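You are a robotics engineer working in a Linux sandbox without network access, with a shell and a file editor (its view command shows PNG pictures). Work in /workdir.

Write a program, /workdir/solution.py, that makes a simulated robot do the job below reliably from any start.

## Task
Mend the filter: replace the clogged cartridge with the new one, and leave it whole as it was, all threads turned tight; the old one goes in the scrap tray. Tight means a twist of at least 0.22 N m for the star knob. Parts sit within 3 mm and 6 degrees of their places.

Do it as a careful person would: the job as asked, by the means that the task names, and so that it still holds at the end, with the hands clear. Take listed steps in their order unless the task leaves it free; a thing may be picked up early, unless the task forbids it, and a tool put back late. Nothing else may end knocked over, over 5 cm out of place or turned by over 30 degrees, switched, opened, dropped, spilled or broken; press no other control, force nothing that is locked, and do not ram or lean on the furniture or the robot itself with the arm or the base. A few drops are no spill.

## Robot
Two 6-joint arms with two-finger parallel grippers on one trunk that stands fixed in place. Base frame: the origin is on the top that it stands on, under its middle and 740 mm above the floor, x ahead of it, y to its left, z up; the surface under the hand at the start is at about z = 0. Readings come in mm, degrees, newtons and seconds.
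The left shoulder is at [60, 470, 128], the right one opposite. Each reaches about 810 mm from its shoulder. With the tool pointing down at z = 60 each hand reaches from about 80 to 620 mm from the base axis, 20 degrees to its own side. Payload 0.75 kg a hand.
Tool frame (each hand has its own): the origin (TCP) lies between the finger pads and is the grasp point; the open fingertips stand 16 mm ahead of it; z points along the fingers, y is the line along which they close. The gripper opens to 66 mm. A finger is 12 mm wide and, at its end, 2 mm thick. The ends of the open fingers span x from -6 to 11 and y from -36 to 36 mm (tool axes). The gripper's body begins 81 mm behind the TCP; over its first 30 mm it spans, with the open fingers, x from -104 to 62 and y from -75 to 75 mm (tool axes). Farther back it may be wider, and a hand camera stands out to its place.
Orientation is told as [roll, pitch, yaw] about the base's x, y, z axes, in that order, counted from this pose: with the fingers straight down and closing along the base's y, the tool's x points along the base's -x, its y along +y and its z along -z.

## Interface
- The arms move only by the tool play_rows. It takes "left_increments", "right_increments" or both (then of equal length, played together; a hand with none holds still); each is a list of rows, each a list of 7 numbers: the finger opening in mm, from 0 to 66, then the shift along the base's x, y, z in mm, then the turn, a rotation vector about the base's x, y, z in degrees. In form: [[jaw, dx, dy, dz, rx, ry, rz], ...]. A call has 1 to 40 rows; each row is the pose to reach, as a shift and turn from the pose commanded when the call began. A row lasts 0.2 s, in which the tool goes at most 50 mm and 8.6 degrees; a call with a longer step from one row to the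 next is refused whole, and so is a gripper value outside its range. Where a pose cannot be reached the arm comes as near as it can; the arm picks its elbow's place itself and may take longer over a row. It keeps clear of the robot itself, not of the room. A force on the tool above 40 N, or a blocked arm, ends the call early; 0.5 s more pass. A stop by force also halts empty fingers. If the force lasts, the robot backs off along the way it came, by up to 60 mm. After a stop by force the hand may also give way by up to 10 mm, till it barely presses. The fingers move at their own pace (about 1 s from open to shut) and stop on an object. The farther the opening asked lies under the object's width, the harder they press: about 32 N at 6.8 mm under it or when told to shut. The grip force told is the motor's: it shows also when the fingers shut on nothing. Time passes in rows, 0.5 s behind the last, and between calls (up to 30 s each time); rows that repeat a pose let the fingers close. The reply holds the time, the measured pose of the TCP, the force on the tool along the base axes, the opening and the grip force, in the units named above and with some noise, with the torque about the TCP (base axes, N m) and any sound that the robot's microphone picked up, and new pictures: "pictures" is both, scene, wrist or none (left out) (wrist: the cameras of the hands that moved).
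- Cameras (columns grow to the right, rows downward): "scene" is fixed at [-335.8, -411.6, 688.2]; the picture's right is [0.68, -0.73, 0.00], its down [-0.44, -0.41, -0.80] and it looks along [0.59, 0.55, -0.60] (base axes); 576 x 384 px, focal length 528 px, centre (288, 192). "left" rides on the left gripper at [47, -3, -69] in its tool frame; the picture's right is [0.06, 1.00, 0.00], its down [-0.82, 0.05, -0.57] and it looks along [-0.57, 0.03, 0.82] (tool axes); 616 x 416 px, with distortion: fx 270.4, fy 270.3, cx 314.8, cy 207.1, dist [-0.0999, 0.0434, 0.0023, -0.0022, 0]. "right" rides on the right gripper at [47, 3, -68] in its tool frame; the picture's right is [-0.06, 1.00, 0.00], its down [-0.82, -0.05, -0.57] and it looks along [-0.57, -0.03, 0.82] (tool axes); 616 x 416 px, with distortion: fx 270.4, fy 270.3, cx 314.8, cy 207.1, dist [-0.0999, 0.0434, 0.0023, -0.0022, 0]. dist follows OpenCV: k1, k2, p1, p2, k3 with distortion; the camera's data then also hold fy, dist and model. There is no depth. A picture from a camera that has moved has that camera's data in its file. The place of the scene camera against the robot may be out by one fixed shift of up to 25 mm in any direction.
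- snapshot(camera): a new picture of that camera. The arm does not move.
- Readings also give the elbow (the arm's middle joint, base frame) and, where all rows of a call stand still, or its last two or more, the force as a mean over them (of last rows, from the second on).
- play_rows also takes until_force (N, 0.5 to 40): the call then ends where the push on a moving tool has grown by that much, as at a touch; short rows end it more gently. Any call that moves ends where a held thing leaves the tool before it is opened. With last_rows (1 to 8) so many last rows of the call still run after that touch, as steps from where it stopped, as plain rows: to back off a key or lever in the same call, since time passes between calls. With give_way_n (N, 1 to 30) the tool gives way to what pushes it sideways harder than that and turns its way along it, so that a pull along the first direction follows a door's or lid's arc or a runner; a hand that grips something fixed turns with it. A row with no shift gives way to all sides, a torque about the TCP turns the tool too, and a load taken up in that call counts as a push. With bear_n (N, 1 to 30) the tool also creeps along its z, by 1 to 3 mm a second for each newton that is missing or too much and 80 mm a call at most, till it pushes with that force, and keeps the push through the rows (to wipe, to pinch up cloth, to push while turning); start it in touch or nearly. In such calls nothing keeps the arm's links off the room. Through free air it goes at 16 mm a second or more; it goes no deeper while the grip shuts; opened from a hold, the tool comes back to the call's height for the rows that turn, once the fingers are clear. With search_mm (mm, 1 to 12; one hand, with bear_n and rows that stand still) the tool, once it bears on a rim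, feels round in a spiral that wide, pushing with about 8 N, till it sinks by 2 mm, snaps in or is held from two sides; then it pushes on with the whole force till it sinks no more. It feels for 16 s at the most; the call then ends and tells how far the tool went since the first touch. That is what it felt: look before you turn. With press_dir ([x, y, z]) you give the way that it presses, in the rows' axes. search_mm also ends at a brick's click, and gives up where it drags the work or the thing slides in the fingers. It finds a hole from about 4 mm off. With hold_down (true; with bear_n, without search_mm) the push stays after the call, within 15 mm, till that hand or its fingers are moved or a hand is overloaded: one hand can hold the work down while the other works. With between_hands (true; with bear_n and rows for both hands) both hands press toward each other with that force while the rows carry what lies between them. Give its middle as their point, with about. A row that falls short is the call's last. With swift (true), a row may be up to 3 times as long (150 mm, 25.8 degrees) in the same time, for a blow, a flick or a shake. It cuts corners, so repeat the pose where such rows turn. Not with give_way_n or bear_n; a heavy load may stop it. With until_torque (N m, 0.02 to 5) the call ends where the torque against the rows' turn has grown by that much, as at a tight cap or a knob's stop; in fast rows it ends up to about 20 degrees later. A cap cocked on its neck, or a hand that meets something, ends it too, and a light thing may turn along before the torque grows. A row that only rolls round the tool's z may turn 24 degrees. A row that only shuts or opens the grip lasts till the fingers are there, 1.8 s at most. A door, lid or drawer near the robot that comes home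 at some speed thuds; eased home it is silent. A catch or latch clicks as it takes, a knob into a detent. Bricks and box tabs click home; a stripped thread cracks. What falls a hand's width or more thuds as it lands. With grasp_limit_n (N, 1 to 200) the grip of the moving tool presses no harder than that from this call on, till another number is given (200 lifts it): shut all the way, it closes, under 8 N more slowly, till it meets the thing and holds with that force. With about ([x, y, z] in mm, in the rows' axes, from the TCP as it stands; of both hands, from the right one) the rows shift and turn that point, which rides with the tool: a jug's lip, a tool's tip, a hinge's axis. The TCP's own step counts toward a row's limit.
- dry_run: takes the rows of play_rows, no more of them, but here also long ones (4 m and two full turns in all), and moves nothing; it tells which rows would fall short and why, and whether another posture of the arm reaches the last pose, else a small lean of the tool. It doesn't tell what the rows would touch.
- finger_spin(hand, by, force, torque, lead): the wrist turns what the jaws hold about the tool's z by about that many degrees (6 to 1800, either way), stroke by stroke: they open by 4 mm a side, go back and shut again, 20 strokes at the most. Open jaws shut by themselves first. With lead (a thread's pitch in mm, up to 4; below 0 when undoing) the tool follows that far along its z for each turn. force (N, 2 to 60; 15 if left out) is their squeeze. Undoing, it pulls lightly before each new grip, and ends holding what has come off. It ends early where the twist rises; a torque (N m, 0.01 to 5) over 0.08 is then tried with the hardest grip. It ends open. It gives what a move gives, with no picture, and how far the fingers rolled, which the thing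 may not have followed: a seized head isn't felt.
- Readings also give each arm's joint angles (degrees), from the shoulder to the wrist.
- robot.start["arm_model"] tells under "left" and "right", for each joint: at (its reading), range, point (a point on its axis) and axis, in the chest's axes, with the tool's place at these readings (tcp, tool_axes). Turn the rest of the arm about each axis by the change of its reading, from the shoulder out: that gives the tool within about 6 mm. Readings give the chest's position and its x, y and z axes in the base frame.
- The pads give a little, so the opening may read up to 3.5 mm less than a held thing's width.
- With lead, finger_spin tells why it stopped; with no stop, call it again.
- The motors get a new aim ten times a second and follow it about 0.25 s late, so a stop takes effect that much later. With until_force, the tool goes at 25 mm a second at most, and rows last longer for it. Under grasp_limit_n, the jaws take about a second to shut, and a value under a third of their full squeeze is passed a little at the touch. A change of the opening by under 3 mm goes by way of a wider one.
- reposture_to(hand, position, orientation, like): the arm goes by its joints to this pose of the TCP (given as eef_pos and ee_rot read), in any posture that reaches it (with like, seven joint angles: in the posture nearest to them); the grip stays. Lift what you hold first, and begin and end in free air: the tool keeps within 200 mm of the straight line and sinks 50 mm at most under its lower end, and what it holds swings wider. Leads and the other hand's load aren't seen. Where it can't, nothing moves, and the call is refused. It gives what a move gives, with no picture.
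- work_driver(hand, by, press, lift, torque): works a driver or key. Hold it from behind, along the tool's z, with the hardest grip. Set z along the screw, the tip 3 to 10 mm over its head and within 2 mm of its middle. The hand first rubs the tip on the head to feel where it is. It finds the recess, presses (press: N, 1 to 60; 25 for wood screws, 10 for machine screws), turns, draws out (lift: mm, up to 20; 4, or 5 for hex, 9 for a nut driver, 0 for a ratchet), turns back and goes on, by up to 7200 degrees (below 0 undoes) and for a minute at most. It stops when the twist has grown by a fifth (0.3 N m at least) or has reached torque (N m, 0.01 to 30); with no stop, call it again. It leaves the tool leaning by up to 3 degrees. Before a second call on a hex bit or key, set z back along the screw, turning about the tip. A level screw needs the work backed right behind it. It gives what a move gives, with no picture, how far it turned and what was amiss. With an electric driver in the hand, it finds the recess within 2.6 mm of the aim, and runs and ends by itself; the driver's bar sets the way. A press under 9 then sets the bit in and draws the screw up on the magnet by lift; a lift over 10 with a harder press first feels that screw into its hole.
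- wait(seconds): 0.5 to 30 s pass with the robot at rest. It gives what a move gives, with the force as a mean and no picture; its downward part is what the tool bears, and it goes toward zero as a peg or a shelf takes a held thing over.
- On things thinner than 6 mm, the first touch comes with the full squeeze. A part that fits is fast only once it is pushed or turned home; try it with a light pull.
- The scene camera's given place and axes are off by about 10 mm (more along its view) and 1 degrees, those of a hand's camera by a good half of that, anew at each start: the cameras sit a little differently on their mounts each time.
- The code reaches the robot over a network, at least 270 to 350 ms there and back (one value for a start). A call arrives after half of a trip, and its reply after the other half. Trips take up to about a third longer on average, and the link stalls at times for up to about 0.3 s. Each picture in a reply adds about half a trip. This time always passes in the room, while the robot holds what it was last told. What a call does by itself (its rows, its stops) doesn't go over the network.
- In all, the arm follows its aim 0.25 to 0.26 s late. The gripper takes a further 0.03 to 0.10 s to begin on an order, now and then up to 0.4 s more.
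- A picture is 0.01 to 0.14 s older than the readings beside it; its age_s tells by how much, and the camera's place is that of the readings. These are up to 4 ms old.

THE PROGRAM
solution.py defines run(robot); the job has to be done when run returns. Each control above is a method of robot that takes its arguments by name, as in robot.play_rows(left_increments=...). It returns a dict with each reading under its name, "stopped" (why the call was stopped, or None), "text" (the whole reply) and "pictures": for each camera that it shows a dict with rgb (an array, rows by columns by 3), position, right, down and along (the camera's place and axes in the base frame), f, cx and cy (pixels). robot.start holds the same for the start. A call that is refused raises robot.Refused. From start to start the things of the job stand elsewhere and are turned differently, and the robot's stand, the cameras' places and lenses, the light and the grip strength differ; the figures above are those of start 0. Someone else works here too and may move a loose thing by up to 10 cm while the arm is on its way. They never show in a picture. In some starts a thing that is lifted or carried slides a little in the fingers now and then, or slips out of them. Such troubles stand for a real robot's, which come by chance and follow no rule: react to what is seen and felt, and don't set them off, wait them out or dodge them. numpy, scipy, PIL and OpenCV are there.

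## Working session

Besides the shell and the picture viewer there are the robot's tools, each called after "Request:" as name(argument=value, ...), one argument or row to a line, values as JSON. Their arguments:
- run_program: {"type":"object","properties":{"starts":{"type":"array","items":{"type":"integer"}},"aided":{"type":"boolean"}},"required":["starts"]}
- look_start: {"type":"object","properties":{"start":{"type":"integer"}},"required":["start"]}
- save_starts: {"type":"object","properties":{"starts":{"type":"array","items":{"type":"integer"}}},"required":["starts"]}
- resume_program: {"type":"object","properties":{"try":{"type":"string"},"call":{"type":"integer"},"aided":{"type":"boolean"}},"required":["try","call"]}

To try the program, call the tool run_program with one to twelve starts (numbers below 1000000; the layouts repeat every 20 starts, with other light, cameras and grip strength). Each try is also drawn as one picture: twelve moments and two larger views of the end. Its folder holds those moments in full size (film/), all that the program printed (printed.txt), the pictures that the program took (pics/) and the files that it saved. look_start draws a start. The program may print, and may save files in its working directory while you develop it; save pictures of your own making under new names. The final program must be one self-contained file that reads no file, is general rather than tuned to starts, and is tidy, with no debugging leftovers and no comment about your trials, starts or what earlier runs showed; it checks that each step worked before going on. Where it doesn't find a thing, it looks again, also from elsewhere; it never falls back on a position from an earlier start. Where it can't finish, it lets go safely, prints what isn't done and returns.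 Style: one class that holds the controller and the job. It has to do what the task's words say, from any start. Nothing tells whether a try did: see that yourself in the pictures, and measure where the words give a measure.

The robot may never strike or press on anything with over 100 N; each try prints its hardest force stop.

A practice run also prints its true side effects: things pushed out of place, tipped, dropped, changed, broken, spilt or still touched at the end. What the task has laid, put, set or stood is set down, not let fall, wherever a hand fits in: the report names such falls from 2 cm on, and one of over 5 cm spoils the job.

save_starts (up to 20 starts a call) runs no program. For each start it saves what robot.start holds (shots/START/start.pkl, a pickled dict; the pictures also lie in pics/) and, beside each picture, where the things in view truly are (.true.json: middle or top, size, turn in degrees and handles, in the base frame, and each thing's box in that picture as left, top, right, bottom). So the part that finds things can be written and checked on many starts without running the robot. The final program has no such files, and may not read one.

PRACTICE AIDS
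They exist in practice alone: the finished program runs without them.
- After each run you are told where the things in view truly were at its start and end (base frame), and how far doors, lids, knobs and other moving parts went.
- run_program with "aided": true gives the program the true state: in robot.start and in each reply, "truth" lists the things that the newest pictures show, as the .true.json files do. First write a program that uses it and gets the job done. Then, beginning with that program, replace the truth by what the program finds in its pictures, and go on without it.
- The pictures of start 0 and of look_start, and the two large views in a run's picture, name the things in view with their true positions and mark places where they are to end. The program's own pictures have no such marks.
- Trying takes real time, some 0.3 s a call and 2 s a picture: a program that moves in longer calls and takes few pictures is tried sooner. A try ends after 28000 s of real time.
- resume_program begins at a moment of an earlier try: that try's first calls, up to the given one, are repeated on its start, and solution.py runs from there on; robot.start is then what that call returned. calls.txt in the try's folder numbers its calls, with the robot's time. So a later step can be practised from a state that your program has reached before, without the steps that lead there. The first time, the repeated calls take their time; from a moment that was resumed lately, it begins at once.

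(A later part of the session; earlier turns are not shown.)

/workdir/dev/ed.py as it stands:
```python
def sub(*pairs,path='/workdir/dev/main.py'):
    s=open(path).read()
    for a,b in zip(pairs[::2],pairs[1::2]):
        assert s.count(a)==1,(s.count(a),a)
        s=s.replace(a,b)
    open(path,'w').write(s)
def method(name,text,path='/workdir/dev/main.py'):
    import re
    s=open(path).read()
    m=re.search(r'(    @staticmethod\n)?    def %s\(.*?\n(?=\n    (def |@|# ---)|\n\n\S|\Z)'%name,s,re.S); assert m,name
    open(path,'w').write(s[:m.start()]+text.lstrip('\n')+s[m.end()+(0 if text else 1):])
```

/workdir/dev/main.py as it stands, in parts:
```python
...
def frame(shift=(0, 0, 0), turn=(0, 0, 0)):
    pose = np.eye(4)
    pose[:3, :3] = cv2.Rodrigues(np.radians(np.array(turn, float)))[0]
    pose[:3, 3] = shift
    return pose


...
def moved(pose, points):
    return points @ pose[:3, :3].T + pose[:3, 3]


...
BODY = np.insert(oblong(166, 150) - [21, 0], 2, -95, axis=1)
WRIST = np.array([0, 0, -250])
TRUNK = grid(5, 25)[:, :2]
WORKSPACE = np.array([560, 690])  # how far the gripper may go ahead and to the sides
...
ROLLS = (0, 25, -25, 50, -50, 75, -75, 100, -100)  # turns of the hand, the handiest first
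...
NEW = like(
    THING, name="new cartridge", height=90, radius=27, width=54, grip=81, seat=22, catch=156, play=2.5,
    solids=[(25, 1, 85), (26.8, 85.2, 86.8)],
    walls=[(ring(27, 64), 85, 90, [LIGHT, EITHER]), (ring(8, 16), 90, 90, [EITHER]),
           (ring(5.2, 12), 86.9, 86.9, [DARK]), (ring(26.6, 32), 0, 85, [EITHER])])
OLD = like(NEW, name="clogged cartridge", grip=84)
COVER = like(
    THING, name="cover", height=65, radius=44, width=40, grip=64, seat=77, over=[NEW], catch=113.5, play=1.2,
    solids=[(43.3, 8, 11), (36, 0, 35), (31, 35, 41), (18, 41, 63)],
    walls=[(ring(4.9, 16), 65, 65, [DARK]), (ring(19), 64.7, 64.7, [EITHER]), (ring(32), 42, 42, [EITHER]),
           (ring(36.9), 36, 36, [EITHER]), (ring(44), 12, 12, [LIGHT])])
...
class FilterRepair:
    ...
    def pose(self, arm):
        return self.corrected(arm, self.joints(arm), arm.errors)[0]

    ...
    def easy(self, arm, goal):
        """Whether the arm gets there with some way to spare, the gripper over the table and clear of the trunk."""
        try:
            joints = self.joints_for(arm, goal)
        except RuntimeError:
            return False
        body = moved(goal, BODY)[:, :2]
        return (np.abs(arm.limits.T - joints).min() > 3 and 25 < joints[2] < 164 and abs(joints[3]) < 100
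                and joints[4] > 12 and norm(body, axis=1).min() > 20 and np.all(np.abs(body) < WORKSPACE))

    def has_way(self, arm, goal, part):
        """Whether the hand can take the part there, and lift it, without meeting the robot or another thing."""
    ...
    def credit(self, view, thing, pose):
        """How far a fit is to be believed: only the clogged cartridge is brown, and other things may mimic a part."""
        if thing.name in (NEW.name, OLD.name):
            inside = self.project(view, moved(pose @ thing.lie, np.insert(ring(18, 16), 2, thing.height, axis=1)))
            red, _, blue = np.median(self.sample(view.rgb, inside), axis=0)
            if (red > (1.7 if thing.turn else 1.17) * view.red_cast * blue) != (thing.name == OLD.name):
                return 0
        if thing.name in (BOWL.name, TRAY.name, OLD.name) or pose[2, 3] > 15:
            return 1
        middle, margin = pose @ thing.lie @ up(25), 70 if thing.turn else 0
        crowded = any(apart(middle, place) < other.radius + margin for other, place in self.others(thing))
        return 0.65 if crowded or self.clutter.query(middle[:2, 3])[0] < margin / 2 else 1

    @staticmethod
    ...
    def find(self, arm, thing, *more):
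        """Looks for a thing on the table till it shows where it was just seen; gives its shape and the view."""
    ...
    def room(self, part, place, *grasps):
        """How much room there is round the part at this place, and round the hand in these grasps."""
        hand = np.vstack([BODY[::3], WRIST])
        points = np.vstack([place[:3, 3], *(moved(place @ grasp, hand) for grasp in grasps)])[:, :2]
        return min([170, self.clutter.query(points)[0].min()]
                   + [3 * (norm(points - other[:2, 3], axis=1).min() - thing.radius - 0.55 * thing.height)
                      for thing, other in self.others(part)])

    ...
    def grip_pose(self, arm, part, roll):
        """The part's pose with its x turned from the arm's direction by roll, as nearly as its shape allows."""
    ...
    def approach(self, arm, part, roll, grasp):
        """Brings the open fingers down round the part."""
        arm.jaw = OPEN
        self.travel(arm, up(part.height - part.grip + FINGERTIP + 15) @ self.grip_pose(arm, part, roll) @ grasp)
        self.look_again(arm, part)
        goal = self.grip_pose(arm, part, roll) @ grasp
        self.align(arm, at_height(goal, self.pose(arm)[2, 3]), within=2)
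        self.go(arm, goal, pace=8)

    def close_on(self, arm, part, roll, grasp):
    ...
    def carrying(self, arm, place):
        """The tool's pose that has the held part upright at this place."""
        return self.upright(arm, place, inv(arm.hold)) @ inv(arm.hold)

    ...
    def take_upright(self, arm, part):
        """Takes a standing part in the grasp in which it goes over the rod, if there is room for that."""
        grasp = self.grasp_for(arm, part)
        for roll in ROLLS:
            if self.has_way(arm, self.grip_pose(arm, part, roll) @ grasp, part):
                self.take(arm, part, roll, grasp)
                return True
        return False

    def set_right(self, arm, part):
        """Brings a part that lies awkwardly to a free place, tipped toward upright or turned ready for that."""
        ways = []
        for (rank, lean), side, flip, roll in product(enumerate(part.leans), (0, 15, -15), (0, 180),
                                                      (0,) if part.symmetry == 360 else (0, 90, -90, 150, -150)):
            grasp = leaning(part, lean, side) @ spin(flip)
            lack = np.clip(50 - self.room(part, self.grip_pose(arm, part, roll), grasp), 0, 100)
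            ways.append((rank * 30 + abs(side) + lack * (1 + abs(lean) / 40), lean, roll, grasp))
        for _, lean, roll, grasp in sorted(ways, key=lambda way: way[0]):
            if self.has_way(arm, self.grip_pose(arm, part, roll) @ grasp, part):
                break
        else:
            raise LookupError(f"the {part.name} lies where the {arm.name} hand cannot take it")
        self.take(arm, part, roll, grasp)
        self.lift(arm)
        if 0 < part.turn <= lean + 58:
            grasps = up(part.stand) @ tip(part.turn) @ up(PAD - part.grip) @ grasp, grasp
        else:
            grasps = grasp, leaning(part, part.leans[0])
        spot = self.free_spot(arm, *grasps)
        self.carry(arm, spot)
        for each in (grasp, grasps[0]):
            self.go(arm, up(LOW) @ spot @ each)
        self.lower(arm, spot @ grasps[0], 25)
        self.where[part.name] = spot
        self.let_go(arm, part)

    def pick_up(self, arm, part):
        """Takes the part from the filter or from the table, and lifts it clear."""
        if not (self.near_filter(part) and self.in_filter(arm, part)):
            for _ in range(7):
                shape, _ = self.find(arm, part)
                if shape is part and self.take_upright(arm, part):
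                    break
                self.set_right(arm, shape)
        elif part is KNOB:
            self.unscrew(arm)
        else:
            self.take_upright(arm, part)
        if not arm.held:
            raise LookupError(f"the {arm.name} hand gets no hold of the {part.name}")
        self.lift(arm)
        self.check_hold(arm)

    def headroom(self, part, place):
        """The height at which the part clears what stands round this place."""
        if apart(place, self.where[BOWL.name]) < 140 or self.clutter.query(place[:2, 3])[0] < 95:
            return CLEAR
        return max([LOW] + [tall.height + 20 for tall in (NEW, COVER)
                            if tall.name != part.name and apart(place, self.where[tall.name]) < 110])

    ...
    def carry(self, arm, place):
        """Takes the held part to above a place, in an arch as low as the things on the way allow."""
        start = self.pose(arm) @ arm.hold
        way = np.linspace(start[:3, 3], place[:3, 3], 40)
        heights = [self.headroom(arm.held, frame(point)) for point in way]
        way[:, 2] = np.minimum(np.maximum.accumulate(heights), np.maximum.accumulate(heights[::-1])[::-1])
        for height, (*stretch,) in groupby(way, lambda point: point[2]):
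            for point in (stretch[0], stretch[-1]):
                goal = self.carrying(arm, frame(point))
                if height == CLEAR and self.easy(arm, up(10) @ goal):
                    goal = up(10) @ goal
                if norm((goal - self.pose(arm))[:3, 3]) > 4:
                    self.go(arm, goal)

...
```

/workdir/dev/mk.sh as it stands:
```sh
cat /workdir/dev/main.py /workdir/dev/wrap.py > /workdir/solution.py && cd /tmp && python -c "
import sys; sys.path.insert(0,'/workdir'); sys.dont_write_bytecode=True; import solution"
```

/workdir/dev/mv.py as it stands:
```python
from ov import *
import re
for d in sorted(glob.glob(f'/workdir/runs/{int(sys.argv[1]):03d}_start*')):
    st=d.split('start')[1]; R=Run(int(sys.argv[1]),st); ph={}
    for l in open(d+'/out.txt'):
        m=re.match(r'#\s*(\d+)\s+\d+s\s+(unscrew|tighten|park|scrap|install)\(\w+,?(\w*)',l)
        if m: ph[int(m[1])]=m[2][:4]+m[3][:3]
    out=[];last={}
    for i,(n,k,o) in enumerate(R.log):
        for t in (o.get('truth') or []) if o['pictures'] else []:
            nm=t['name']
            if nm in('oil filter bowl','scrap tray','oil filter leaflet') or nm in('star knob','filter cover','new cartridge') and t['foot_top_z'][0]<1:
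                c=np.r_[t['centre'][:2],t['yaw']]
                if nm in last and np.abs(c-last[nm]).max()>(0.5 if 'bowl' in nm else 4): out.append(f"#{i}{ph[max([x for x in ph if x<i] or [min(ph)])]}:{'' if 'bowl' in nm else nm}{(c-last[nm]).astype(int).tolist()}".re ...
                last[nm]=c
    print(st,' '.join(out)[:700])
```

View /tmp/a.png

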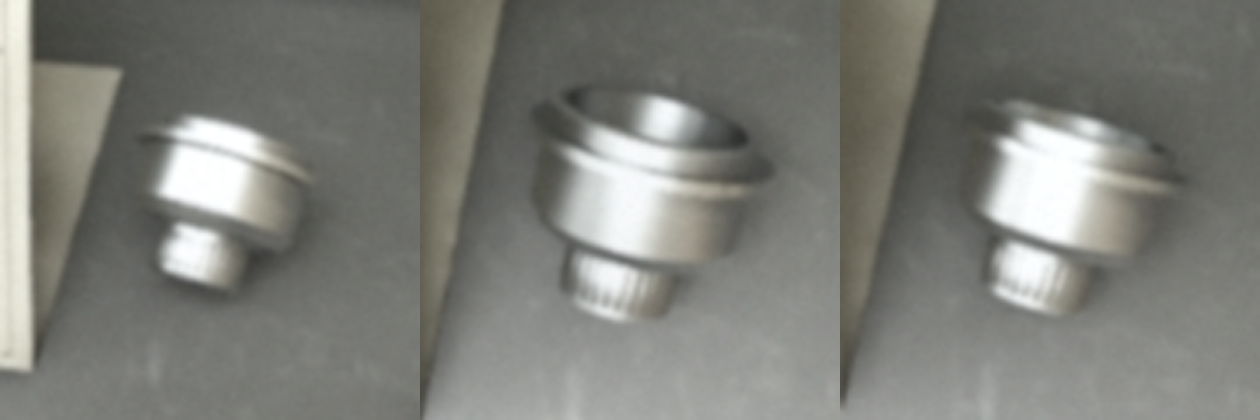

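```bash
cd /workdir/dev; python - <<'E'
from ed import *
sub('''        body = moved(goal, BODY)
        if self.clutter.query(body[:, :2] - body[:, 2:] * [0.42, 0])[0].min() < 6:  # what is tall stands farther back
            return False
''','''        if moved(goal, FINGERTIPS)[:, 2].min() < 1:
            return False
''',
'''    @staticmethod
    def facing(arm, place):''','''    def brushes(self, tool):
        """Whether the gripper's body may meet the clutter, which stands the farther back the taller it is."""
        x, y, z = moved(tool, BODY).T
        return self.clutter.query(np.c_[np.maximum(x - 0.42 * z, 100), y])[0].min() < 6

    @staticmethod
    def facing(arm, place):''',
'''WRIST = np.array([0, 0, -250])
''','''FINGERTIPS = np.array([[0, -33, 18], [0, 33, 18]])
WRIST = np.array([0, 0, -250])
''',
'''        for roll in ROLLS:
            if self.has_way(''','''        for roll in sorted(ROLLS, key=lambda roll: self.brushes(self.grip_pose(arm, part, roll) @ grasp)):
            if self.has_way(''',
'''    def set_right(self, arm, part):''','''    def set_right(self, arm, part, wary):''',
'''            lack = np.clip(50 - self.room(part, self.grip_pose(arm, part, roll), grasp), 0, 100)
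''','''            lack = np.clip(50 - self.room(part, self.grip_pose(arm, part, roll), grasp), 0, 100 * wary)
''',
'''            if self.has_way(arm, self.grip_pose(arm, part, roll) @ grasp, part):
                break
''','''            goal = self.grip_pose(arm, part, roll) @ grasp
            if not self.brushes(goal) and self.has_way(arm, goal, part):
                break
''',
'''            for _ in range(7):
                shape, _ = self.find(arm, part)''','''            for moves in range(7):
                shape, _ = self.find(arm, part)''',
'''self.set_right(arm, shape)''','''self.set_right(arm, shape, wary=moves == 0)''',
'''for tall in (NEW, COVER)''','''for tall in (NEW, OLD, COVER)''',
'''        return 0.65 if crowded or self.clutter.query(middle[:2, 3])[0] < margin / 2 else 1
''','''        return 0.65 if crowded or pose[2, 3] < -6 or self.clutter.query(middle[:2, 3])[0] < margin / 2 else 1
''',
'''                goal = self.carrying(arm, frame(point))
                if height''','''                try:
                    goal = self.carrying(arm, frame(point))
                except RuntimeError:
                    continue
                if height''')
E
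grep -n "RAISED" ../runs/027_start22/out.txt | head -12 | sed 's/  */ /g' | cut -c1-150; n=$(grep -n "cannot reach" ../runs/027_start22/out.txt | head -1 | cut -d: -f1); sed -n $((n-16)),$((n+2))p ../runs/027_start22/out.txt | sed 's/  */ /g' | cut -c1-200
```

```text
154:# 121 275s set_jaws RAISED RuntimeError it is not between the fingers
155:# 121 275s go RAISED RuntimeError it is not between the fingers
156:# 121 275s park RAISED RuntimeError it is not between the fingers
439:# 306 678s set_jaws RAISED RuntimeError it is not between the fingers
440:# 306 678s go RAISED RuntimeError it is not between the fingers
441:# 306 678s install RAISED RuntimeError it is not between the fingers
528:# 362 804s set_jaws RAISED RuntimeError it is not between the fingers
529:# 362 804s go RAISED RuntimeError it is not between the fingers
530:# 362 804s install RAISED RuntimeError it is not between the fingers
648:# 429 1029s set_right RAISED RuntimeError the right hand cannot reach [ 496. -278. 168.]
649:# 429 1029s pick_up RAISED RuntimeError the right hand cannot reach [ 496. -278. 168.]
650:# 429 1029s install RAISED RuntimeError the right hand cannot reach [ 496. -278. 168.]
# 419 996s has_way(right,[ 498.2 -274.4 29.1]t[11.4 38.2]b44,new cartridge) -> False
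# 419 996s has_way(right,[ 500.8 -276.1 29.1]t[30. 26.3]b70,new cartridge) -> False
# 420 996s has_way(right,[ 493.5 -281. 30.6]t[-22.3 -9. ]b63,new cartridge) -> True
# 420 996s take(right,new cartridge,0,[ 2.7 -1.9 34.3]t[ 19.6 -13.9]b-175)
# 420 996s approach(right,new cartridge,0,[ 2.7 -1.9 34.3]t[ 19.6 -13.9]b-175)
# 422 1010s go(right,[ 493.5 -281. 201. ]t[-22.3 -9. ]b63) -> [ 492.9 -281.6 200.8]t[-22.3 -8.9]b63 F[4.7 1.5 0.6] Tz 0.03 w 66.0
# 423 1013s go(right,[ 493.5 -281. 82.6]t[-22.3 -9. ]b63) -> [ 494.1 -282.5 82. ]t[-22.2 -8.8]b63 F[1. 0.6 2.1] Tz 0.01 w 66.0
# 424 1013s search(new cartridge,[ 496.6 -279.8 -3.6]t[0.1 0.1]b-123,10) -> (0.72,[ 495.4 -279. -2.8]t[0.1 0.2]b-122) TRUE [ 481. -290. 27.]
# 425 1015s nudge(right,[ 492.3 -280.3 82. ]t[-22.2 -9.2]b63) -> [ 491.9 -279.9 80.5]t[-21.6 -9.6]b61 F[ 0.2 -1.1 0.3] Tz 0.00 w 66.0
# 425 1015s align(right,[ 492.3 -280.3 82. ]t[-22.2 -9.2]b63) -> [ 491.9 -279.9 80.5]t[-21.6 -9.6]b61 F[ 0.2 -1.1 0.3] Tz 0.00 w 66.0
# 426 1018s go(right,[ 492.3 -280.3 31.5]t[-22.2 -9.2]b63) -> [ 492.6 -279.5 29.1]t[-22.2 -9. ]b63 F[ 1.8 -0.3 2. ] Tz -0.03 w 66.0
# 427 1018s search(new cartridge,[ 495.4 -279. -2.8]t[0.1 0.2]b-122,10) -> (0.52,[ 495.9 -278.2 -3. ]t[-0.3 -0.5]b-122) TRUE [ 481. -290. 27.]
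# 427 1018s align(right,[ 492.8 -279.5 31.3]t[-22.2 -9.2]b63) -> [ 492.6 -279.5 29.1]t[-22.2 -9. ]b63 F[ 1.8 -0.3 2. ] Tz -0.03 w 66.0
# 428 1021s set_jaws(right,0) -> [ 492.1 -279.1 28.6]t[-22.1 -9.1]b64 F[ 1. -0.6 3.4] Tz 0.00 w 52.7
# 429 1029s go(right,[ 492.1 -279.1 199.6]t[-22.1 -9.1]b64) -> [ 492.5 -278.7 199.8]t[-22. -9.2]b63 F[ 0.4 0.2 -3.3] Tz -0.01 w 52.7
# 429 1029s free_spot(right,[ 2.7 -1.9 34.3]t[ 19.6 -13.9]b-175,[-5.4 0. 32.9]t[-38.3 -0. ]b180) -> [ 344.5 -455. 0. ]t[0. 0.]b63
# 429 1029s set_right RAISED RuntimeError the right hand cannot reach [ 496. -278. 168.]
# 429 1029s pick_up RAISED RuntimeError the right hand cannot reach [ 496. -278. 168.]
# 429 1029s install RAISED RuntimeError the right hand cannot reach [ 496. -278. 168.]
```

```bash
cd /workdir/dev; sh mk.sh; cp main.py main_v6.py
```

```text
(no output)
```

Request:
run_program(
  starts=[64,69,70,71,72,73,74,75,78,79,85,88],
  aided=true,
)

```text
start 64: the program ran to its end; ended at 967 s after 498 calls; force stops 0; side effects: none; picture: runs/028_start64/film.png
truly, at the start (base frame, mm): new cartridge middle [169.0, 330.0, 45.0], turned -138.0 degrees; filter cover middle [160.0, 50.0, 110.0], turned 90.0 degrees; star knob middle [160.0, 50.0, 157.0], turned 90.0 degrees; filter scrap top [55.0, -192.0, 4.0], turned 117.0 degrees; oil filter bowl middle [160.0, 50.0, 78.0], turned 90.0 degrees
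truly, at the end (base frame, mm): filter cover middle [159.0, 51.0, 110.0], turned 90.0 degrees; star knob middle [160.0, 50.0, 157.0], turned 155.0 degrees; clogged cartridge middle [53.0, -188.0, 49.0], turned 108.0 degrees; filter scrap top [55.0, -192.0, 4.0], turned 117.0 degrees
Done: take off the knob
Done: take off the cover
clogged cartridge: the right arm was stopped: stopped in row 21 (right hand): the held thing left the tool; the commanded pose is now the measured one
Done: put the clogged cartridge in the tray
new cartridge: it does not come down where it should
Done: fit the new cartridge
Done: refit the cover
Done: tighten the knob
clock 966.4 calls 499 cpu 79

start 69: the program ran to its end; ended at 894 s after 462 calls; force stops 0; side effects: none; picture: runs/028_start69/film.png
truly, at the start (base frame, mm): new cartridge middle [164.0, -233.0, 45.0], turned 30.0 degrees; filter cover middle [140.0, -50.0, 110.0], turned -90.0 degrees; star knob middle [140.0, -50.0, 157.0], turned -90.0 degrees; filter scrap top [223.0, 219.0, 4.0], turned -55.0 degrees; oil filter leaflet middle [408.0, -130.0, 133.0], turned -88.0 degrees; oil filter bowl middle [140.0, -50.0, 78.0], turned -90.0 degrees; scrap tray middle [223.0, 219.0, 18.0], turned -55.0 degrees
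truly, at the end (base frame, mm): filter cover middle [140.0, -51.0, 110.0], turned -87.0 degrees; star knob middle [140.0, -50.0, 157.0], turned -95.0 degrees; clogged cartridge middle [226.0, 215.0, 49.0], turned -66.0 degrees; filter scrap top [223.0, 219.0, 4.0], turned -55.0 degrees; scrap tray middle [223.0, 219.0, 18.0], turned -55.0 degrees; oil filter leaflet middle [408.0, -130.0, 133.0], turned -88.0 degrees
Done: take off the knob
Done: take off the cover
Done: put the clogged cartridge in the tray
Done: fit the new cartridge
Done: refit the cover
Done: tighten the knob
clock 894.0 calls 463 cpu 78

start 70: the program ran to its end; ended at 828 s after 445 calls; force stops 0; side effects: none; picture: runs/028_start70/film.png
truly, at the start (base frame, mm): new cartridge middle [40.0, -190.0, 45.0], turned -106.0 degrees; filter cover middle [240.0, -50.0, 110.0], turned -90.0 degrees; star knob middle [240.0, -50.0, 157.0], turned -90.0 degrees; filter scrap top [236.0, 202.0, 4.0], turned -125.0 degrees; oil filter leaflet middle [523.0, -164.0, 133.0], turned -103.0 degrees; oil filter bowl middle [240.0, -50.0, 78.0], turned -90.0 degrees; scrap tray middle [236.0, 202.0, 18.0], turned -125.0 degrees
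truly, at the end (base frame, mm): new cartridge middle [240.0, -51.0, 67.0], turned -132.0 degrees; filter cover middle [240.0, -51.0, 110.0], turned -93.0 degrees; star knob middle [240.0, -50.0, 157.0], turned 8.0 degrees; clogged cartridge middle [237.0, 200.0, 49.0], turned -75.0 degrees; filter scrap top [236.0, 202.0, 4.0], turned -125.0 degrees; scrap tray middle [236.0, 202.0, 18.0], turned -125.0 degrees; oil filter leaflet middle [523.0, -164.0, 133.0], turned -103.0 degrees
Done: take off the knob
Done: take off the cover
Done: put the clogged cartridge in the tray
Done: fit the new cartridge
Done: refit the cover
Done: tighten the knob
clock 827.6 calls 446 cpu 73

start 71: the program ran to its end; ended at 889 s after 440 calls; force stops 0; side effects: none; picture: runs/028_start71/film.png
truly, at the start (base frame, mm): new cartridge middle [266.0, -264.0, 45.0], turned -136.0 degrees; filter cover middle [190.0, 0.0, 110.0], turned -90.0 degrees; star knob middle [190.0, 0.0, 157.0], turned -90.0 degrees; filter scrap top [275.0, 281.0, 4.0], turned -120.0 degrees; oil filter leaflet middle [472.0, -90.0, 133.0], turned -83.0 degrees; oil filter bowl middle [190.0, 0.0, 78.0], turned -90.0 degrees; scrap tray middle [275.0, 281.0, 18.0], turned -120.0 degrees
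truly, at the end (base frame, mm): new cartridge middle [190.0, 0.0, 67.0], turned -57.0 degrees; filter cover middle [189.0, 0.0, 110.0], turned -91.0 degrees; star knob middle [190.0, 0.0, 157.0], turned 16.0 degrees; clogged cartridge middle [275.0, 281.0, 49.0], turned -57.0 degrees; filter scrap top [275.0, 281.0, 4.0], turned -120.0 degrees; scrap tray middle [275.0, 281.0, 18.0], turned -120.0 degrees
Done: take off the knob
Done: take off the cover
Done: put the clogged cartridge in the tray
Done: fit the new cartridge
cover: it is not between the fingers
cover: the right arm was stopped: stopped in row 1 (right hand): the held thing left the tool; the commanded pose is now the measured one
Done: refit the cover
Done: tighten the knob
clock 888.5 calls 441 cpu 77

start 72: the program ran to its end; ended at 900 s after 450 calls; force stops 0; side effects: none; picture: runs/028_start72/film.png
truly, at the start (base frame, mm): new cartridge middle [215.0, 212.0, 45.0], turned -91.0 degrees; filter cover middle [160.0, 50.0, 110.0], turned 90.0 degrees; star knob middle [160.0, 50.0, 157.0], turned 90.0 degrees; filter scrap top [129.0, -209.0, 4.0], turned 100.0 degrees; oil filter bowl middle [160.0, 50.0, 78.0], turned 90.0 degrees; scrap tray middle [129.0, -209.0, 18.0], turned 100.0 degrees
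truly, at the end (base frame, mm): filter cover middle [160.0, 51.0, 110.0], turned 34.0 degrees; star knob middle [160.0, 50.0, 157.0], turned 148.0 degrees; clogged cartridge middle [131.0, -207.0, 49.0], turned 90.0 degrees; filter scrap top [129.0, -209.0, 4.0], turned 100.0 degrees; scrap tray middle [129.0, -209.0, 18.0], turned 100.0 degrees
Done: take off the knob
Done: take off the cover
Done: put the clogged cartridge in the tray
Done: fit the new cartridge
cover: it is not between the fingers
cover: the left arm was stopped: stopped in row 1 (left hand): the held thing left the tool; the commanded pose is now the measured one
Done: refit the cover
Done: tighten the knob
clock 900.1 calls 451 cpu 78

start 73: the program ran to its end; ended at 894 s after 446 calls; force stops 0; side effects: none; picture: runs/028_start73/film.png
truly, at the start (base frame, mm): new cartridge middle [253.0, -222.0, 45.0], turned -155.0 degrees; filter cover middle [140.0, -50.0, 110.0], turned -90.0 degrees; star knob middle [140.0, -50.0, 157.0], turned -90.0 degrees; filter scrap top [232.0, 199.0, 4.0], turned -115.0 degrees; oil filter leaflet middle [461.0, -61.0, 133.0], turned -93.0 degrees; scrap tray middle [232.0, 199.0, 18.0], turned -115.0 degrees; oil filter bowl middle [140.0, -50.0, 78.0], turned -90.0 degrees
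truly, at the end (base frame, mm): new cartridge middle [141.0, -51.0, 67.0], turned -127.0 degrees; filter cover middle [140.0, -51.0, 110.0], turned -90.0 degrees; star knob middle [140.0, -50.0, 157.0], turned -97.0 degrees; clogged cartridge middle [235.0, 194.0, 49.0], turned -67.0 degrees; filter scrap top [232.0, 199.0, 4.0], turned -115.0 degrees; scrap tray middle [232.0, 199.0, 18.0], turned -115.0 degrees
Done: take off the knob
Done: take off the cover
Done: put the clogged cartridge in the tray
Done: fit the new cartridge
Done: refit the cover
Done: tighten the knob
clock 893.6 calls 447 cpu 74

start 74: the program ran to its end; ended at 901 s after 460 calls; force stops 0; side effects: none; picture: runs/028_start74/film.png
truly, at the start (base frame, mm): new cartridge middle [263.0, 308.0, 45.0], turned 31.0 degrees; filter cover middle [160.0, 100.0, 110.0], turned 90.0 degrees; star knob middle [160.0, 100.0, 157.0], turned 90.0 degrees; filter scrap top [66.0, -181.0, 4.0], turned 76.0 degrees; oil filter bowl middle [160.0, 100.0, 78.0], turned 90.0 degrees
truly, at the end (base frame, mm): filter cover middle [160.0, 100.0, 110.0], turned 110.0 degrees; star knob middle [160.0, 100.0, 157.0], turned 157.0 degrees; clogged cartridge middle [69.0, -175.0, 49.0], turned 99.0 degrees; filter scrap top [66.0, -181.0, 4.0], turned 76.0 degrees
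Done: take off the knob
Done: take off the cover
Done: put the clogged cartridge in the tray
Done: fit the new cartridge
cover: the left arm was stopped: stopped in row 15 (left hand): the held thing left the tool; the commanded pose is now the measured one
Done: refit the cover
Done: tighten the knob
clock 900.6 calls 461 cpu 101

start 75: the program ran to its end; ended at 822 s after 406 calls; force stops 0; side effects: none; picture: runs/028_start75/film.png
truly, at the start (base frame, mm): new cartridge middle [177.0, -277.0, 45.0], turned 39.0 degrees; filter cover middle [190.0, 0.0, 110.0], turned -90.0 degrees; star knob middle [190.0, 0.0, 157.0], turned -90.0 degrees; filter scrap top [305.0, 249.0, 4.0], turned -91.0 degrees; oil filter leaflet middle [465.0, -84.0, 133.0], turned -83.0 degrees; oil filter bowl middle [190.0, 0.0, 78.0], turned -90.0 degrees; scrap tray middle [305.0, 249.0, 18.0], turned -91.0 degrees
truly, at the end (base frame, mm): filter cover middle [189.0, 1.0, 110.0], turned -90.0 degrees; star knob middle [190.0, 0.0, 157.0], turned 4.0 degrees; clogged cartridge middle [306.0, 248.0, 49.0], turned -57.0 degrees; filter scrap top [305.0, 249.0, 4.0], turned -91.0 degrees; scrap tray middle [305.0, 249.0, 18.0], turned -91.0 degrees
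Done: take off the knob
Done: take off the cover
Done: put the clogged cartridge in the tray
Done: fit the new cartridge
Done: refit the cover
Done: tighten the knob
clock 821.9 calls 407 cpu 71

start 78: the program ran to its end; ended at 903 s after 444 calls; force stops 0; side effects: none; picture: runs/028_start78/film.png
truly, at the start (base frame, mm): new cartridge middle [159.0, -213.0, 45.0], turned 78.0 degrees; filter cover middle [190.0, 0.0, 110.0], turned -90.0 degrees; star knob middle [190.0, 0.0, 157.0], turned -90.0 degrees; filter scrap top [198.0, 252.0, 4.0], turned -102.0 degrees; oil filter bowl middle [190.0, 0.0, 78.0], turned -90.0 degrees; scrap tray middle [198.0, 252.0, 18.0], turned -102.0 degrees; oil filter leaflet middle [472.0, -32.0, 133.0], turned -107.0 degrees
truly, at the end (base frame, mm): new cartridge middle [189.0, 1.0, 67.0], turned 84.0 degrees; filter cover middle [191.0, 0.0, 110.0], turned -90.0 degrees; star knob middle [190.0, 0.0, 157.0], turned -123.0 degrees; clogged cartridge middle [199.0, 249.0, 49.0], turned -73.0 degrees; filter scrap top [198.0, 252.0, 4.0], turned -102.0 degrees; scrap tray middle [198.0, 252.0, 18.0], turned -102.0 degrees
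Done: take off the knob
Done: take off the cover
Done: put the clogged cartridge in the tray
Done: fit the new cartridge
Done: refit the cover
Done: tighten the knob
clock 903.3 calls 445 cpu 84

start 79: the program ran to its end; ended at 850 s after 434 calls; force stops 0; side effects: none; picture: runs/028_start79/film.png
truly, at the start (base frame, mm): new cartridge middle [132.0, -247.0, 45.0], turned -131.0 degrees; filter cover middle [190.0, 0.0, 110.0], turned -90.0 degrees; star knob middle [190.0, 0.0, 157.0], turned -90.0 degrees; filter scrap top [240.0, 273.0, 4.0], turned -91.0 degrees; oil filter leaflet middle [440.0, -128.0, 133.0], turned -98.0 degrees; oil filter bowl middle [190.0, 0.0, 78.0], turned -90.0 degrees; scrap tray middle [240.0, 273.0, 18.0], turned -91.0 degrees
truly, at the end (base frame, mm): new cartridge middle [191.0, 0.0, 67.0], turned -128.0 degrees; filter cover middle [191.0, 0.0, 110.0], turned -90.0 degrees; star knob middle [190.0, 0.0, 157.0], turned -116.0 degrees; clogged cartridge middle [240.0, 272.0, 49.0], turned -64.0 degrees; filter scrap top [240.0, 273.0, 4.0], turned -91.0 degrees; scrap tray middle [240.0, 273.0, 18.0], turned -91.0 degrees; oil filter leaflet middle [440.0, -128.0, 133.0], turned -98.0 degrees
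Done: take off the knob
Done: take off the cover
Done: put the clogged cartridge in the tray
Done: fit the new cartridge
Done: refit the cover
Done: tighten the knob
clock 849.5 calls 435 cpu 75

start 85: the program ran to its end; ended at 1590 s after 736 calls; force stops 0; side effects: none; picture: runs/028_start85/film.png
truly, at the start (base frame, mm): new cartridge middle [234.0, -226.0, 45.0], turned -57.0 degrees; filter cover middle [140.0, -50.0, 110.0], turned -90.0 degrees; star knob middle [140.0, -50.0, 157.0], turned -90.0 degrees; filter scrap top [156.0, 243.0, 4.0], turned -119.0 degrees; oil filter leaflet middle [401.0, -55.0, 133.0], turned -89.0 degrees; oil filter bowl middle [140.0, -50.0, 78.0], turned -90.0 degrees; scrap tray middle [156.0, 243.0, 18.0], turned -119.0 degrees
truly, at the end (base frame, mm): new cartridge middle [140.0, -50.0, 67.0], turned -59.0 degrees; filter cover middle [343.0, -448.0, 33.0], turned -163.0 degrees; star knob middle [339.0, -538.0, 15.0], turned -44.0 degrees; clogged cartridge middle [158.0, 240.0, 49.0], turned -77.0 degrees; filter scrap top [156.0, 243.0, 4.0], turned -119.0 degrees; scrap tray middle [156.0, 243.0, 18.0], turned -119.0 degrees
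Done: take off the knob
Done: take off the cover
Done: put the clogged cartridge in the tray
new cartridge: it is not where it was
Done: fit the new cartridge
cover: the filter is not where it was
cover: the filter is not where it was
cover: the filter is not where it was
cover: the filter is not where it was
cover: the filter is not where it was
cover: the filter is not where it was
cover: the filter is not where it was
cover: the filter is not where it was
cover: the filter is not where it was
cover: the filter is not where it was
cover: the filter is not where it was
cover: the filter is not where it was
Stopped: the cover went wrong time and again. Not done: refit the cover, tighten the knob.
clock 1589.4 calls 737 cpu 108

start 88: the program ran to its end; ended at 897 s after 442 calls; force stops 0; side effects: none; picture: runs/028_start88/film.png
truly, at the start (base frame, mm): new cartridge middle [164.0, -265.0, 45.0], turned 50.0 degrees; filter cover middle [190.0, 0.0, 110.0], turned -90.0 degrees; star knob middle [190.0, 0.0, 157.0], turned -90.0 degrees; filter scrap top [304.0, 263.0, 4.0], turned -97.0 degrees; oil filter leaflet middle [427.0, -94.0, 133.0], turned -105.0 degrees; oil filter bowl middle [190.0, 0.0, 78.0], turned -90.0 degrees; scrap tray middle [304.0, 263.0, 18.0], turned -97.0 degrees
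truly, at the end (base frame, mm): filter cover middle [192.0, -2.0, 110.0], turned -92.0 degrees; star knob middle [192.0, -1.0, 157.0], turned 4.0 degrees; clogged cartridge middle [304.0, 261.0, 49.0], turned -56.0 degrees; filter scrap top [304.0, 263.0, 4.0], turned -97.0 degrees; scrap tray middle [304.0, 263.0, 18.0], turned -97.0 degrees; oil filter leaflet middle [427.0, -94.0, 133.0], turned -105.0 degrees
Done: take off the knob
Done: take off the cover
Done: put the clogged cartridge in the tray
Done: fit the new cartridge
Done: refit the cover
Done: tighten the knob
clock 896.9 calls 443 cpu 75
```

```bash
cd /workdir/dev; grep -n "locate_rod\|check_hold" ../runs/028_start85/out.txt | sed 's/  */ /g' | cut -c1-200 | head -24; echo; for r in 016 017 018 020 025 028; do for f in ../runs/${r}_start*/out.txt; do grep -A1 "check_hold" $f | grep "locate_rod" | sed 's/  */ /g' | awk -v f=$f '{for(i=1;i<=NF;i++) if($i=="->") printf "%s ", $(i+1)} END{print f}'; done; done | sed 's/..\/runs\///; s/\/out.txt//' | sort -k2 -n | head -30
```

```text
78:# 56 145s locate_rod((cover,knob)) -> 0.41 [134. -46.7 0.1]t[0. 0.]b1 TRUE [140. -50. 78.]
156:# 121 278s check_hold(right) -> [134.1 -44.8 168.4]t[-0.2 -1.4]b176 TRUE [140. -49. 184.] sc 0.64 hold [-0. -0.3 26.7]t[ 0.4 -0.7]b-180 F[-0.3 1. -3.3]
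165:# 128 300s check_hold(right) -> [ 339.7 -529. 24.8]t[-0.8 0.1]b-13 TRUE [ 337. -537. 39.] sc 0.65 hold [-0.2 -0.2 26.8]t[-0.3 -0.7]b-180 F[ 0.3 -0.9 2.5]
188:# 140 327s locate_rod((new cartridge,cover)) -> 0.48 [134. -47.5 0.2]t[0. 0.]b1 TRUE [140. -50. 78.]
201:# 149 345s check_hold(right) -> [133.6 -46.7 168.7]t[ 0.4 -0.2]b80 TRUE [140. -51. 201.] sc 0.60 hold [-1.1 -0. 62.1]t[-0.2 0.2]b-180 F[-0.1 -4.1 -5.3]
210:# 156 361s check_hold(right) -> [ 344.6 -441.7 23.4]t[-0. 0.2]b6 TRUE [ 343. -449. 55.] sc 0.64 hold [-1.1 -0. 62.1]t[-0.2 0.2]b-180 F[1.2 0.3 0.2]
239:# 172 397s locate_rod((clogged cartridge)) -> 0.77 [134.1 -50.1 1.3]t[0. 0.]b0 TRUE [140. -50. 78.]
253:# 182 419s check_hold(left) -> [132.8 -48.9 165. ]t[ 0.2 -0.6]b-82 TRUE [139. -49. 209.] sc 0.68 hold [14.8 0.1 81.5]t[10.8 0.2]b-180 F[-0.8 9.9 -6.2]
260:# 188 431s check_hold(left) -> [153.9 240.5 49.1]t[-0.3 0.1]b-67 TRUE [158. 240. 95.] sc 0.66 hold [14.6 -0. 81.7]t[10.6 0.1]b179 F[-1.2 3.3 -3.2]
293:# 208 474s locate_rod(()) -> 0.72 [134. -46.4 0.1]t[0. 0.]b1 TRUE [140. -50. 78.]
322:# 222 500s locate_rod(()) -> 0.74 [134.1 -46.2 0.1]t[0. 0.]b1 TRUE [140. -50. 78.]
341:# 235 530s check_hold(right) -> [ 247.7 -164.5 168.9]t[-0.1 -0. ]b85 TRUE [ 251. -170. 215.] sc 0.64 hold [-0.1 0.1 81.3]t[0.2 0.2]b179 F[-1.2 -2.5 -3.5]
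344:# 238 536s check_hold(right) -> [133.5 -45.9 175.9]t[0. 0.1]b81 TRUE [139. -50. 221.] sc 0.60 hold [ 0. 0.1 81.3]t[0.3 0.2]b179 F[-0.9 -6.5 -4.8]
345:# 239 536s locate_rod(()) -> 0.49 [134.2 -46.4 0.2]t[0. 0.]b1 TRUE [140. -50. 78.]
350:# 242 543s check_hold(right) -> [134.6 -46.2 148.5]t[ 0. -0.1]b82 TRUE [140. -50. 193.] sc 0.58 hold [-0.1 0.2 81.3]t[0.3 0.3]b178 F[2.1 9. 2.1]
353:# 244 549s check_hold(right) -> [134.1 -46.6 32.7]t[-0.1 0.1]b82 TRUE [141. -50. 78.] sc 0.50 hold [-0.1 0.1 81.4]t[0.2 0.3]b178 F[-0.5 -0.1 1.3]
370:# 253 564s locate_rod((new cartridge)) -> 0.70 [133.9 -46.5 -0. ]t[0. 0.]b1 TRUE [140. -50. 78.]
379:# 254 564s locate_rod((new cartridge)) -> 0.69 [133.8 -46.9 -1.1]t[0. 0.]b-179 TRUE [140. -50. 78.]
398:# 266 592s check_hold(right) -> [ 344.9 -441.4 47.7]t[0. 0.1]b6 TRUE [ 345. -449. 80.] sc 0.64 hold [ 0.4 -0.2 64.3]t[ 0.1 -0. ]b-180 F[-0.1 0.6 -4.3]
402:# 270 603s check_hold(right) -> [136.7 -45.6 176.3]t[-0.1 0.2]b80 TRUE [142. -49. 208.] sc 0.61 hold [ 0.4 -0.1 64.2]t[0. 0.]b-180 F[-1.4 -7.2 -5.8]
403:# 271 603s locate_rod((new cartridge)) -> 0.08 [134.3 -46.9 -1.1]t[0. 0.]b-179 TRUE [140. -50. 78.]
437:# 294 652s locate_rod((new cartridge)) -> 0.70 [133.9 -46.2 0.2]t[0. 0.]b-179 TRUE [140. -50. 78.]
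455:# 305 676s check_hold(right) -> [ 343.4 -440.4 48.2]t[0.4 0.2]b6 TRUE [ 343. -448. 81.] sc 0.63 hold [ 0.6 -0.7 63.6]t[ 0.3 -0.5]b180 F[ 0.3 0.2 -5.8]
459:# 309 687s check_hold(right) -> [132.8 -45.4 175.9]t[ 0.3 -0. ]b80 TRUE [139. -49. 208.] sc 0.63 hold [ 0.6 -0.6 63.6]t[ 0.3 -0.6]b180 F[-0.2 -7.2 -6.7]

018_start39
018_start43
020_start46
0.49 0.08 0.08 0.09 0.09 0.09 0.10 0.09 0.10 0.09 0.10 0.09 0.10 028_start85
0.50 0.12 0.43 017_start22
0.52 0.13 0.39 018_start38
0.51 0.14 0.43 028_start75
0.52 0.14 0.34 025_start65
0.53 0.14 0.45 017_start26
0.53 0.15 0.38 028_start88
0.50 0.16 0.42 020_start44
0.52 0.16 0.44 028_start79
0.52 0.16 0.47 020_start54
0.54 0.16 0.35 020_start49
0.55 0.16 0.40 020_start45
0.51 0.17 0.36 020_start51
0.54 0.17 0.46 025_start61
0.53 0.18 0.32 017_start29
0.53 0.18 0.37 028_start69
0.54 0.18 0.38 028_start73
0.56 0.18 0.42 017_start28
0.52 0.19 0.46 018_start34
0.54 0.19 0.39 020_start55
0.54 0.19 0.42 020_start47
0.55 0.19 0.36 018_start33
0.55 0.19 0.43 016_start13
0.55 0.19 0.44 017_start31
0.55 0.19 0.49 018_start40
0.56 0.19 0.50 020_start50
0.57 0.20 0.49 025_start66
```

```bash
cd /workdir/dev; n=$(grep -A1 check_hold ../runs/028_start88/out.txt | grep "locate_rod((new cartridge))" | head -1 | sed 's/^# *//' | cut -d' ' -f1); python ov.py 28:85:239,271 28:88:$n 28:85:270
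```

```text
(no output)
```

View /tmp/a.png

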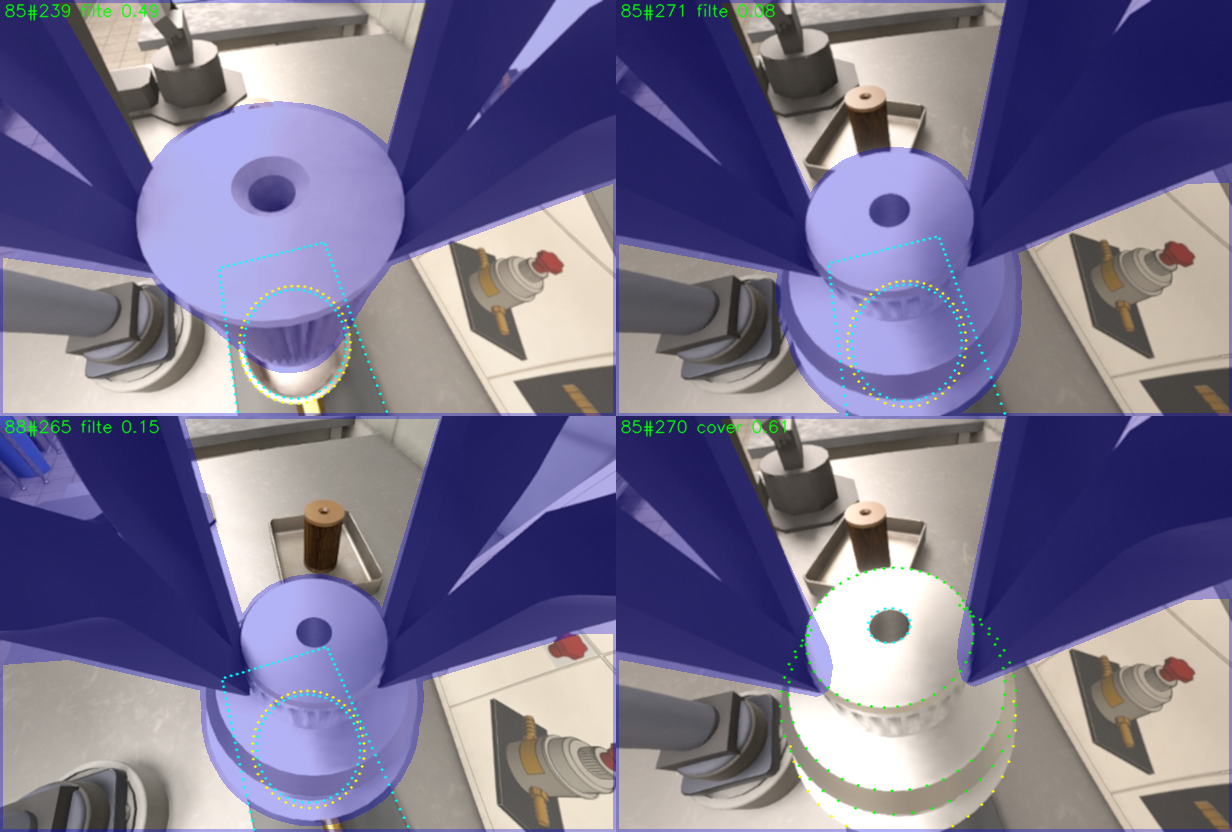

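```bash
cd /workdir/dev; python mv.py 28 | cut -c1-200 | head -40; for s in 71 72 74; do echo == $s; n=$(grep -n "RAISED" ../runs/028_start$s/out.txt | head -1 | cut -d: -f1); sed -n $((n-7)),$((n))p ../runs/028_start$s/out.txt | sed 's/  */ /g' | cut -c1-190; done; echo == 64; n=$(grep -n "come down" ../runs/028_start64/out.txt | head -1 | cut -d: -f1); sed -n $((n-16)),$((n+6))p ../runs/028_start64/out.txt | sed 's/  */ /g' | cut -c1-190
```

```text
64 #269instnew:new cartridge[165,128,57]
69 
70 
71 #249instcov:filter cover[-45,8,2]
72 #253instcov:filter cover[-46,-68,-71]
73 
74 #265instcov:filter cover[-88,-157,-22]
75 
78 
79 
85 #214instnew:new cartridge[17,56,0]
88 #325tigh:[2,-1,-1]
== 71
# 235 531s go(right,[ 345. -439.2 100.7]t[-0. -0.]b-174) -> [ 346.3 -438.8 100.7]t[ 0.2 -0. ]b-174 F[0.4 0.4 3.1] Tz -0.01 w 66.0
# 236 531s search(cover,[ 345. -439.2 2.7]t[ 0.1 -0.2]b7,10) -> (0.76,[ 346.3 -439.7 3.1]t[-0.2 -0.3]b7) TRUE [ 343. -447. 33.]
# 236 531s align(right,[ 346.3 -439.7 100.7]t[-0. -0.]b-174) -> [ 346.3 -438.8 100.7]t[ 0.2 -0. ]b-174 F[0.4 0.4 3.1] Tz -0.01 w 66.0
# 237 534s go(right,[ 346.3 -439.7 67.1]t[-0. -0.]b-174) -> [ 346.8 -440.1 66.8]t[0.2 0.2]b-174 F[ 1.4 -0.6 1.9] Tz -0.02 w 66.0
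# 238 534s search(cover,[ 346.3 -439.7 3.1]t[-0.2 -0.3]b7,10) -> (0.73,[ 346.2 -440.3 3.2]t[-0.3 -0.2]b5) TRUE [ 343. -447. 33.]
# 238 534s align(right,[ 346.2 -440.3 67.2]t[-0. -0.]b-174) -> [ 346.8 -440.1 66.8]t[0.2 0.2]b-174 F[ 1.4 -0.6 1.9] Tz -0.02 w 66.0
# 239 536s set_jaws(right,0) -> [ 346.4 -440.2 65.3]t[-0.1 0.2]b-174 F[-0.8 -0.7 1.1] Tz 0.00 w 38.2
# 240 538s go RAISED RuntimeError it is not between the fingers
== 72
# 240 528s search(cover,[299.4 313.8 2.7]t[-0.2 0.2]b-0,10) -> (0.70,[299.7 314.1 2.6]t[-0.1 0.2]b-2) TRUE [301. 321. 33.]
# 240 528s align(left,[299.7 314.1 66.6]t[-0. 0.]b147) -> [299.1 314.1 66.5]t[-0.1 0.1]b147 F[ 0.2 -1. 1.6] Tz -0.02 w 66.0
# 241 530s set_jaws(left,0) -> [298.6 314. 66.1]t[-0. 0.3]b147 F[ 1.1 -1.2 6.5] Tz 0.01 w 38.2
# 242 532s go(left,[298.6 314. 113.5]t[-0. 0.3]b147) -> [298.3 313.7 113. ]t[0.1 0.1]b147 F[ 0.6 -0.7 -5.2] Tz -0.03 w 38.2
# 243 532s check_hold(left) -> [298.8 313.3 49.5]t[-0.1 0. ]b-33 TRUE [301. 320. 79.] sc 0.64 hold [-0.7 0.1 63.5]t[-0.2 0.2]b-180 F[ 0.6 -0.7 -5.2]
# 244 536s go(left,[220.4 169.4 113.5]t[ 0.2 -0. ]b118) -> [219.6 169.2 113.3]t[ 0.4 -0.1]b118 F[-2. 4. -1.9] Tz -0.02 w 38.2
 !! #245 stopped=None heard=thud
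# 245 539s go RAISED RuntimeError it is not between the fingers
== 74
# 252 536s search(cover,[313.5 430.6 0.9]t[-0.2 0. ]b0,10) -> (0.77,[313.2 430.4 0.9]t[-0.2 -0. ]b0) TRUE [315. 436. 33.]
# 253 538s nudge(left,[313.2 430.4 64.9]t[-0. 0.]b171) -> [312.7 429.5 64.8]t[0.2 0.4]b171 F[1.9 0.3 0.7] Tz -0.03 w 65.8
# 253 538s align(left,[313.2 430.4 64.9]t[-0. 0.]b171) -> [312.7 429.5 64.8]t[0.2 0.4]b171 F[1.9 0.3 0.7] Tz -0.03 w 65.8
# 254 540s set_jaws(left,0) -> [312.5 429.7 64.6]t[0.3 0.4]b172 F[ 0.4 -0.5 2.8] Tz 0.03 w 38.2
# 255 543s go(left,[312.5 429.7 113.7]t[0.3 0.4]b172) -> [313.4 429.3 113.7]t[0.5 0.2]b171 F[ 0.2 -0.4 -3.8] Tz -0.01 w 38.2
# 256 543s check_hold(left) -> [313.7 429.2 49.8]t[-0. -0.1]b-9 TRUE [315. 435. 81.] sc 0.66 hold [-0.9 0.3 63.8]t[-0.5 0.4]b-179 F[ 0.2 -0.4 -3.8]
 !! #257 stopped=stopped in row 15 (left hand): the held thing left the tool; the commanded pose is now the measured one heard=None
# 258 548s go RAISED RuntimeError the left arm was stopped: stopped in row 15 (left hand): the held thing left the tool; the commanded pose is now the measured one
== 64
# 232 504s go(left,[170.1 48.4 257.7]t[ 0.2 -0.5]b105) -> [170.6 47.7 256.5]t[ 0.1 -1.1]b105 F[-1.4 6.4 -3.4] Tz 0.01 w 52.9
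# 233 504s check_hold(left) -> [170.6 49.2 176.9]t[-0.1 -0.8]b-75 TRUE [161. 50. 222.] sc 0.62 hold [ 0. 0.1 79.6]t[-0.3 0.1]b180 F[-1.4 6.4 -3.4]
# 234 504s locate_rod(()) -> 0.58 [169.7 49. 0. ]t[0. 0.]b-0 TRUE [160. 50. 78.]
# 234 504s slip_over_rod(left)
# 235 507s go(left,[169.8 48.6 240.7]t[ 0.1 -0.3]b105) -> [169.9 47.8 238.3]t[ 0.3 -1. ]b105 F[ 1.4 -7.5 1.9] Tz 0.01 w 52.9
# 236 508s go(left,[169.8 48.6 240.7]t[ 0.1 -0.3]b105) -> [169.6 48.4 239.7]t[ 0.2 -0.3]b105 F[ 1.3 -7.6 2.4] Tz -0.01 w 52.9
# 236 508s align(left,[169.8 48.6 240.7]t[ 0.1 -0.3]b105) -> [169.6 48.4 239.7]t[ 0.2 -0.3]b105 F[ 1.3 -7.6 2.4] Tz -0.01 w 52.9
# 237 510s go(left,[169.8 48.6 229.7]t[ 0.1 -0.3]b105) -> [169.9 48.7 228.4]t[ 0.3 -0.6]b105 F[ 2.7 -6.8 1.7] Tz 0.01 w 52.9
# 238 510s check_hold(left) -> [169.7 49.9 148.9]t[ 0. -0.5]b-75 TRUE [160. 51. 194.] sc 0.58 hold [ 0.2 0.3 79.6]t[-0.2 0.2]b180 F[ 2.7 -6.8 1.7]
# 238 510s set_down(left,[169.7 49.4 22. ]t[0. 0.]b-0)
# 239 517s go(left,[169.8 49. 113.6]t[ 0.2 -0.1]b105) -> [171. 48.7 111.7]t[ 0.5 -0.7]b105 F[ 0.4 -0.8 2. ] Tz -0.05 w 52.9
# 240 517s check_hold(left) -> [170.4 49.5 32. ]t[ 0.3 -0.2]b-75 TRUE [160. 51. 77.] sc 0.47 hold [-0.2 0. 79.7]t[-0.5 -0. ]b-180 F[ 0.4 -0.8 2. ]
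# 240 517s lower(left,[169.8 49. 101.7]t[ 0.1 -0.5]b105,9.93)
# 241 520s go(left,[169.8 49. 110.7]t[ 0.1 -0.5]b105) -> [170.2 48.8 111. ]t[ 0.1 -0.9]b105 F[ 0.7 -3.6 0.3] Tz 0.01 w 52.9
# 242 522s go(left,[169.8 49. 103.7]t[ 0.1 -0.5]b105) -> [170.1 48. 108. ]t[-0. -0.4]b105 F[ 0.4 -2. 1.8] Tz -0.02 w 52.9
# 243 522s check_hold(left) -> [170.3 48.5 28.3]t[-0.2 -0.1]b-76 TRUE [159. 49. 73.] sc 0.46 hold [ 0. 0.1 79.7]t[-0.3 0.1]b-180 F[ 0.4 -2. 1.8]
# 243 522s set_down RAISED RuntimeError it does not come down where it should
# 243 522s install RAISED RuntimeError it does not come down where it should
# 243 522s recover(left)
# 244 524s ease(left) -> [169.8 48.5 108.3]t[ 0. -0.6]b105 F[-1.5 5.4 -0.5] Tz -0.02 w 52.9
# 245 531s go(left,[169.8 48.5 247.7]t[ 0. -0.6]b105) -> [170.5 47.3 246.7]t[-0.1 -0.8]b104 F[-2.5 6.8 -4.2] Tz 0.03 w 52.9
# 245 531s free_spot(left) -> [344.4 455.1 0. ]t[0. 0.]b-3
# 246 532s go(left,[170.9 48.1 257.7]t[ 0.2 -0.3]b105) -> [171.5 48. 260.5]t[ 0.3 -0.4]b105 F[-1.3 6.7 -4.4] Tz 0.00 w 52.9
```

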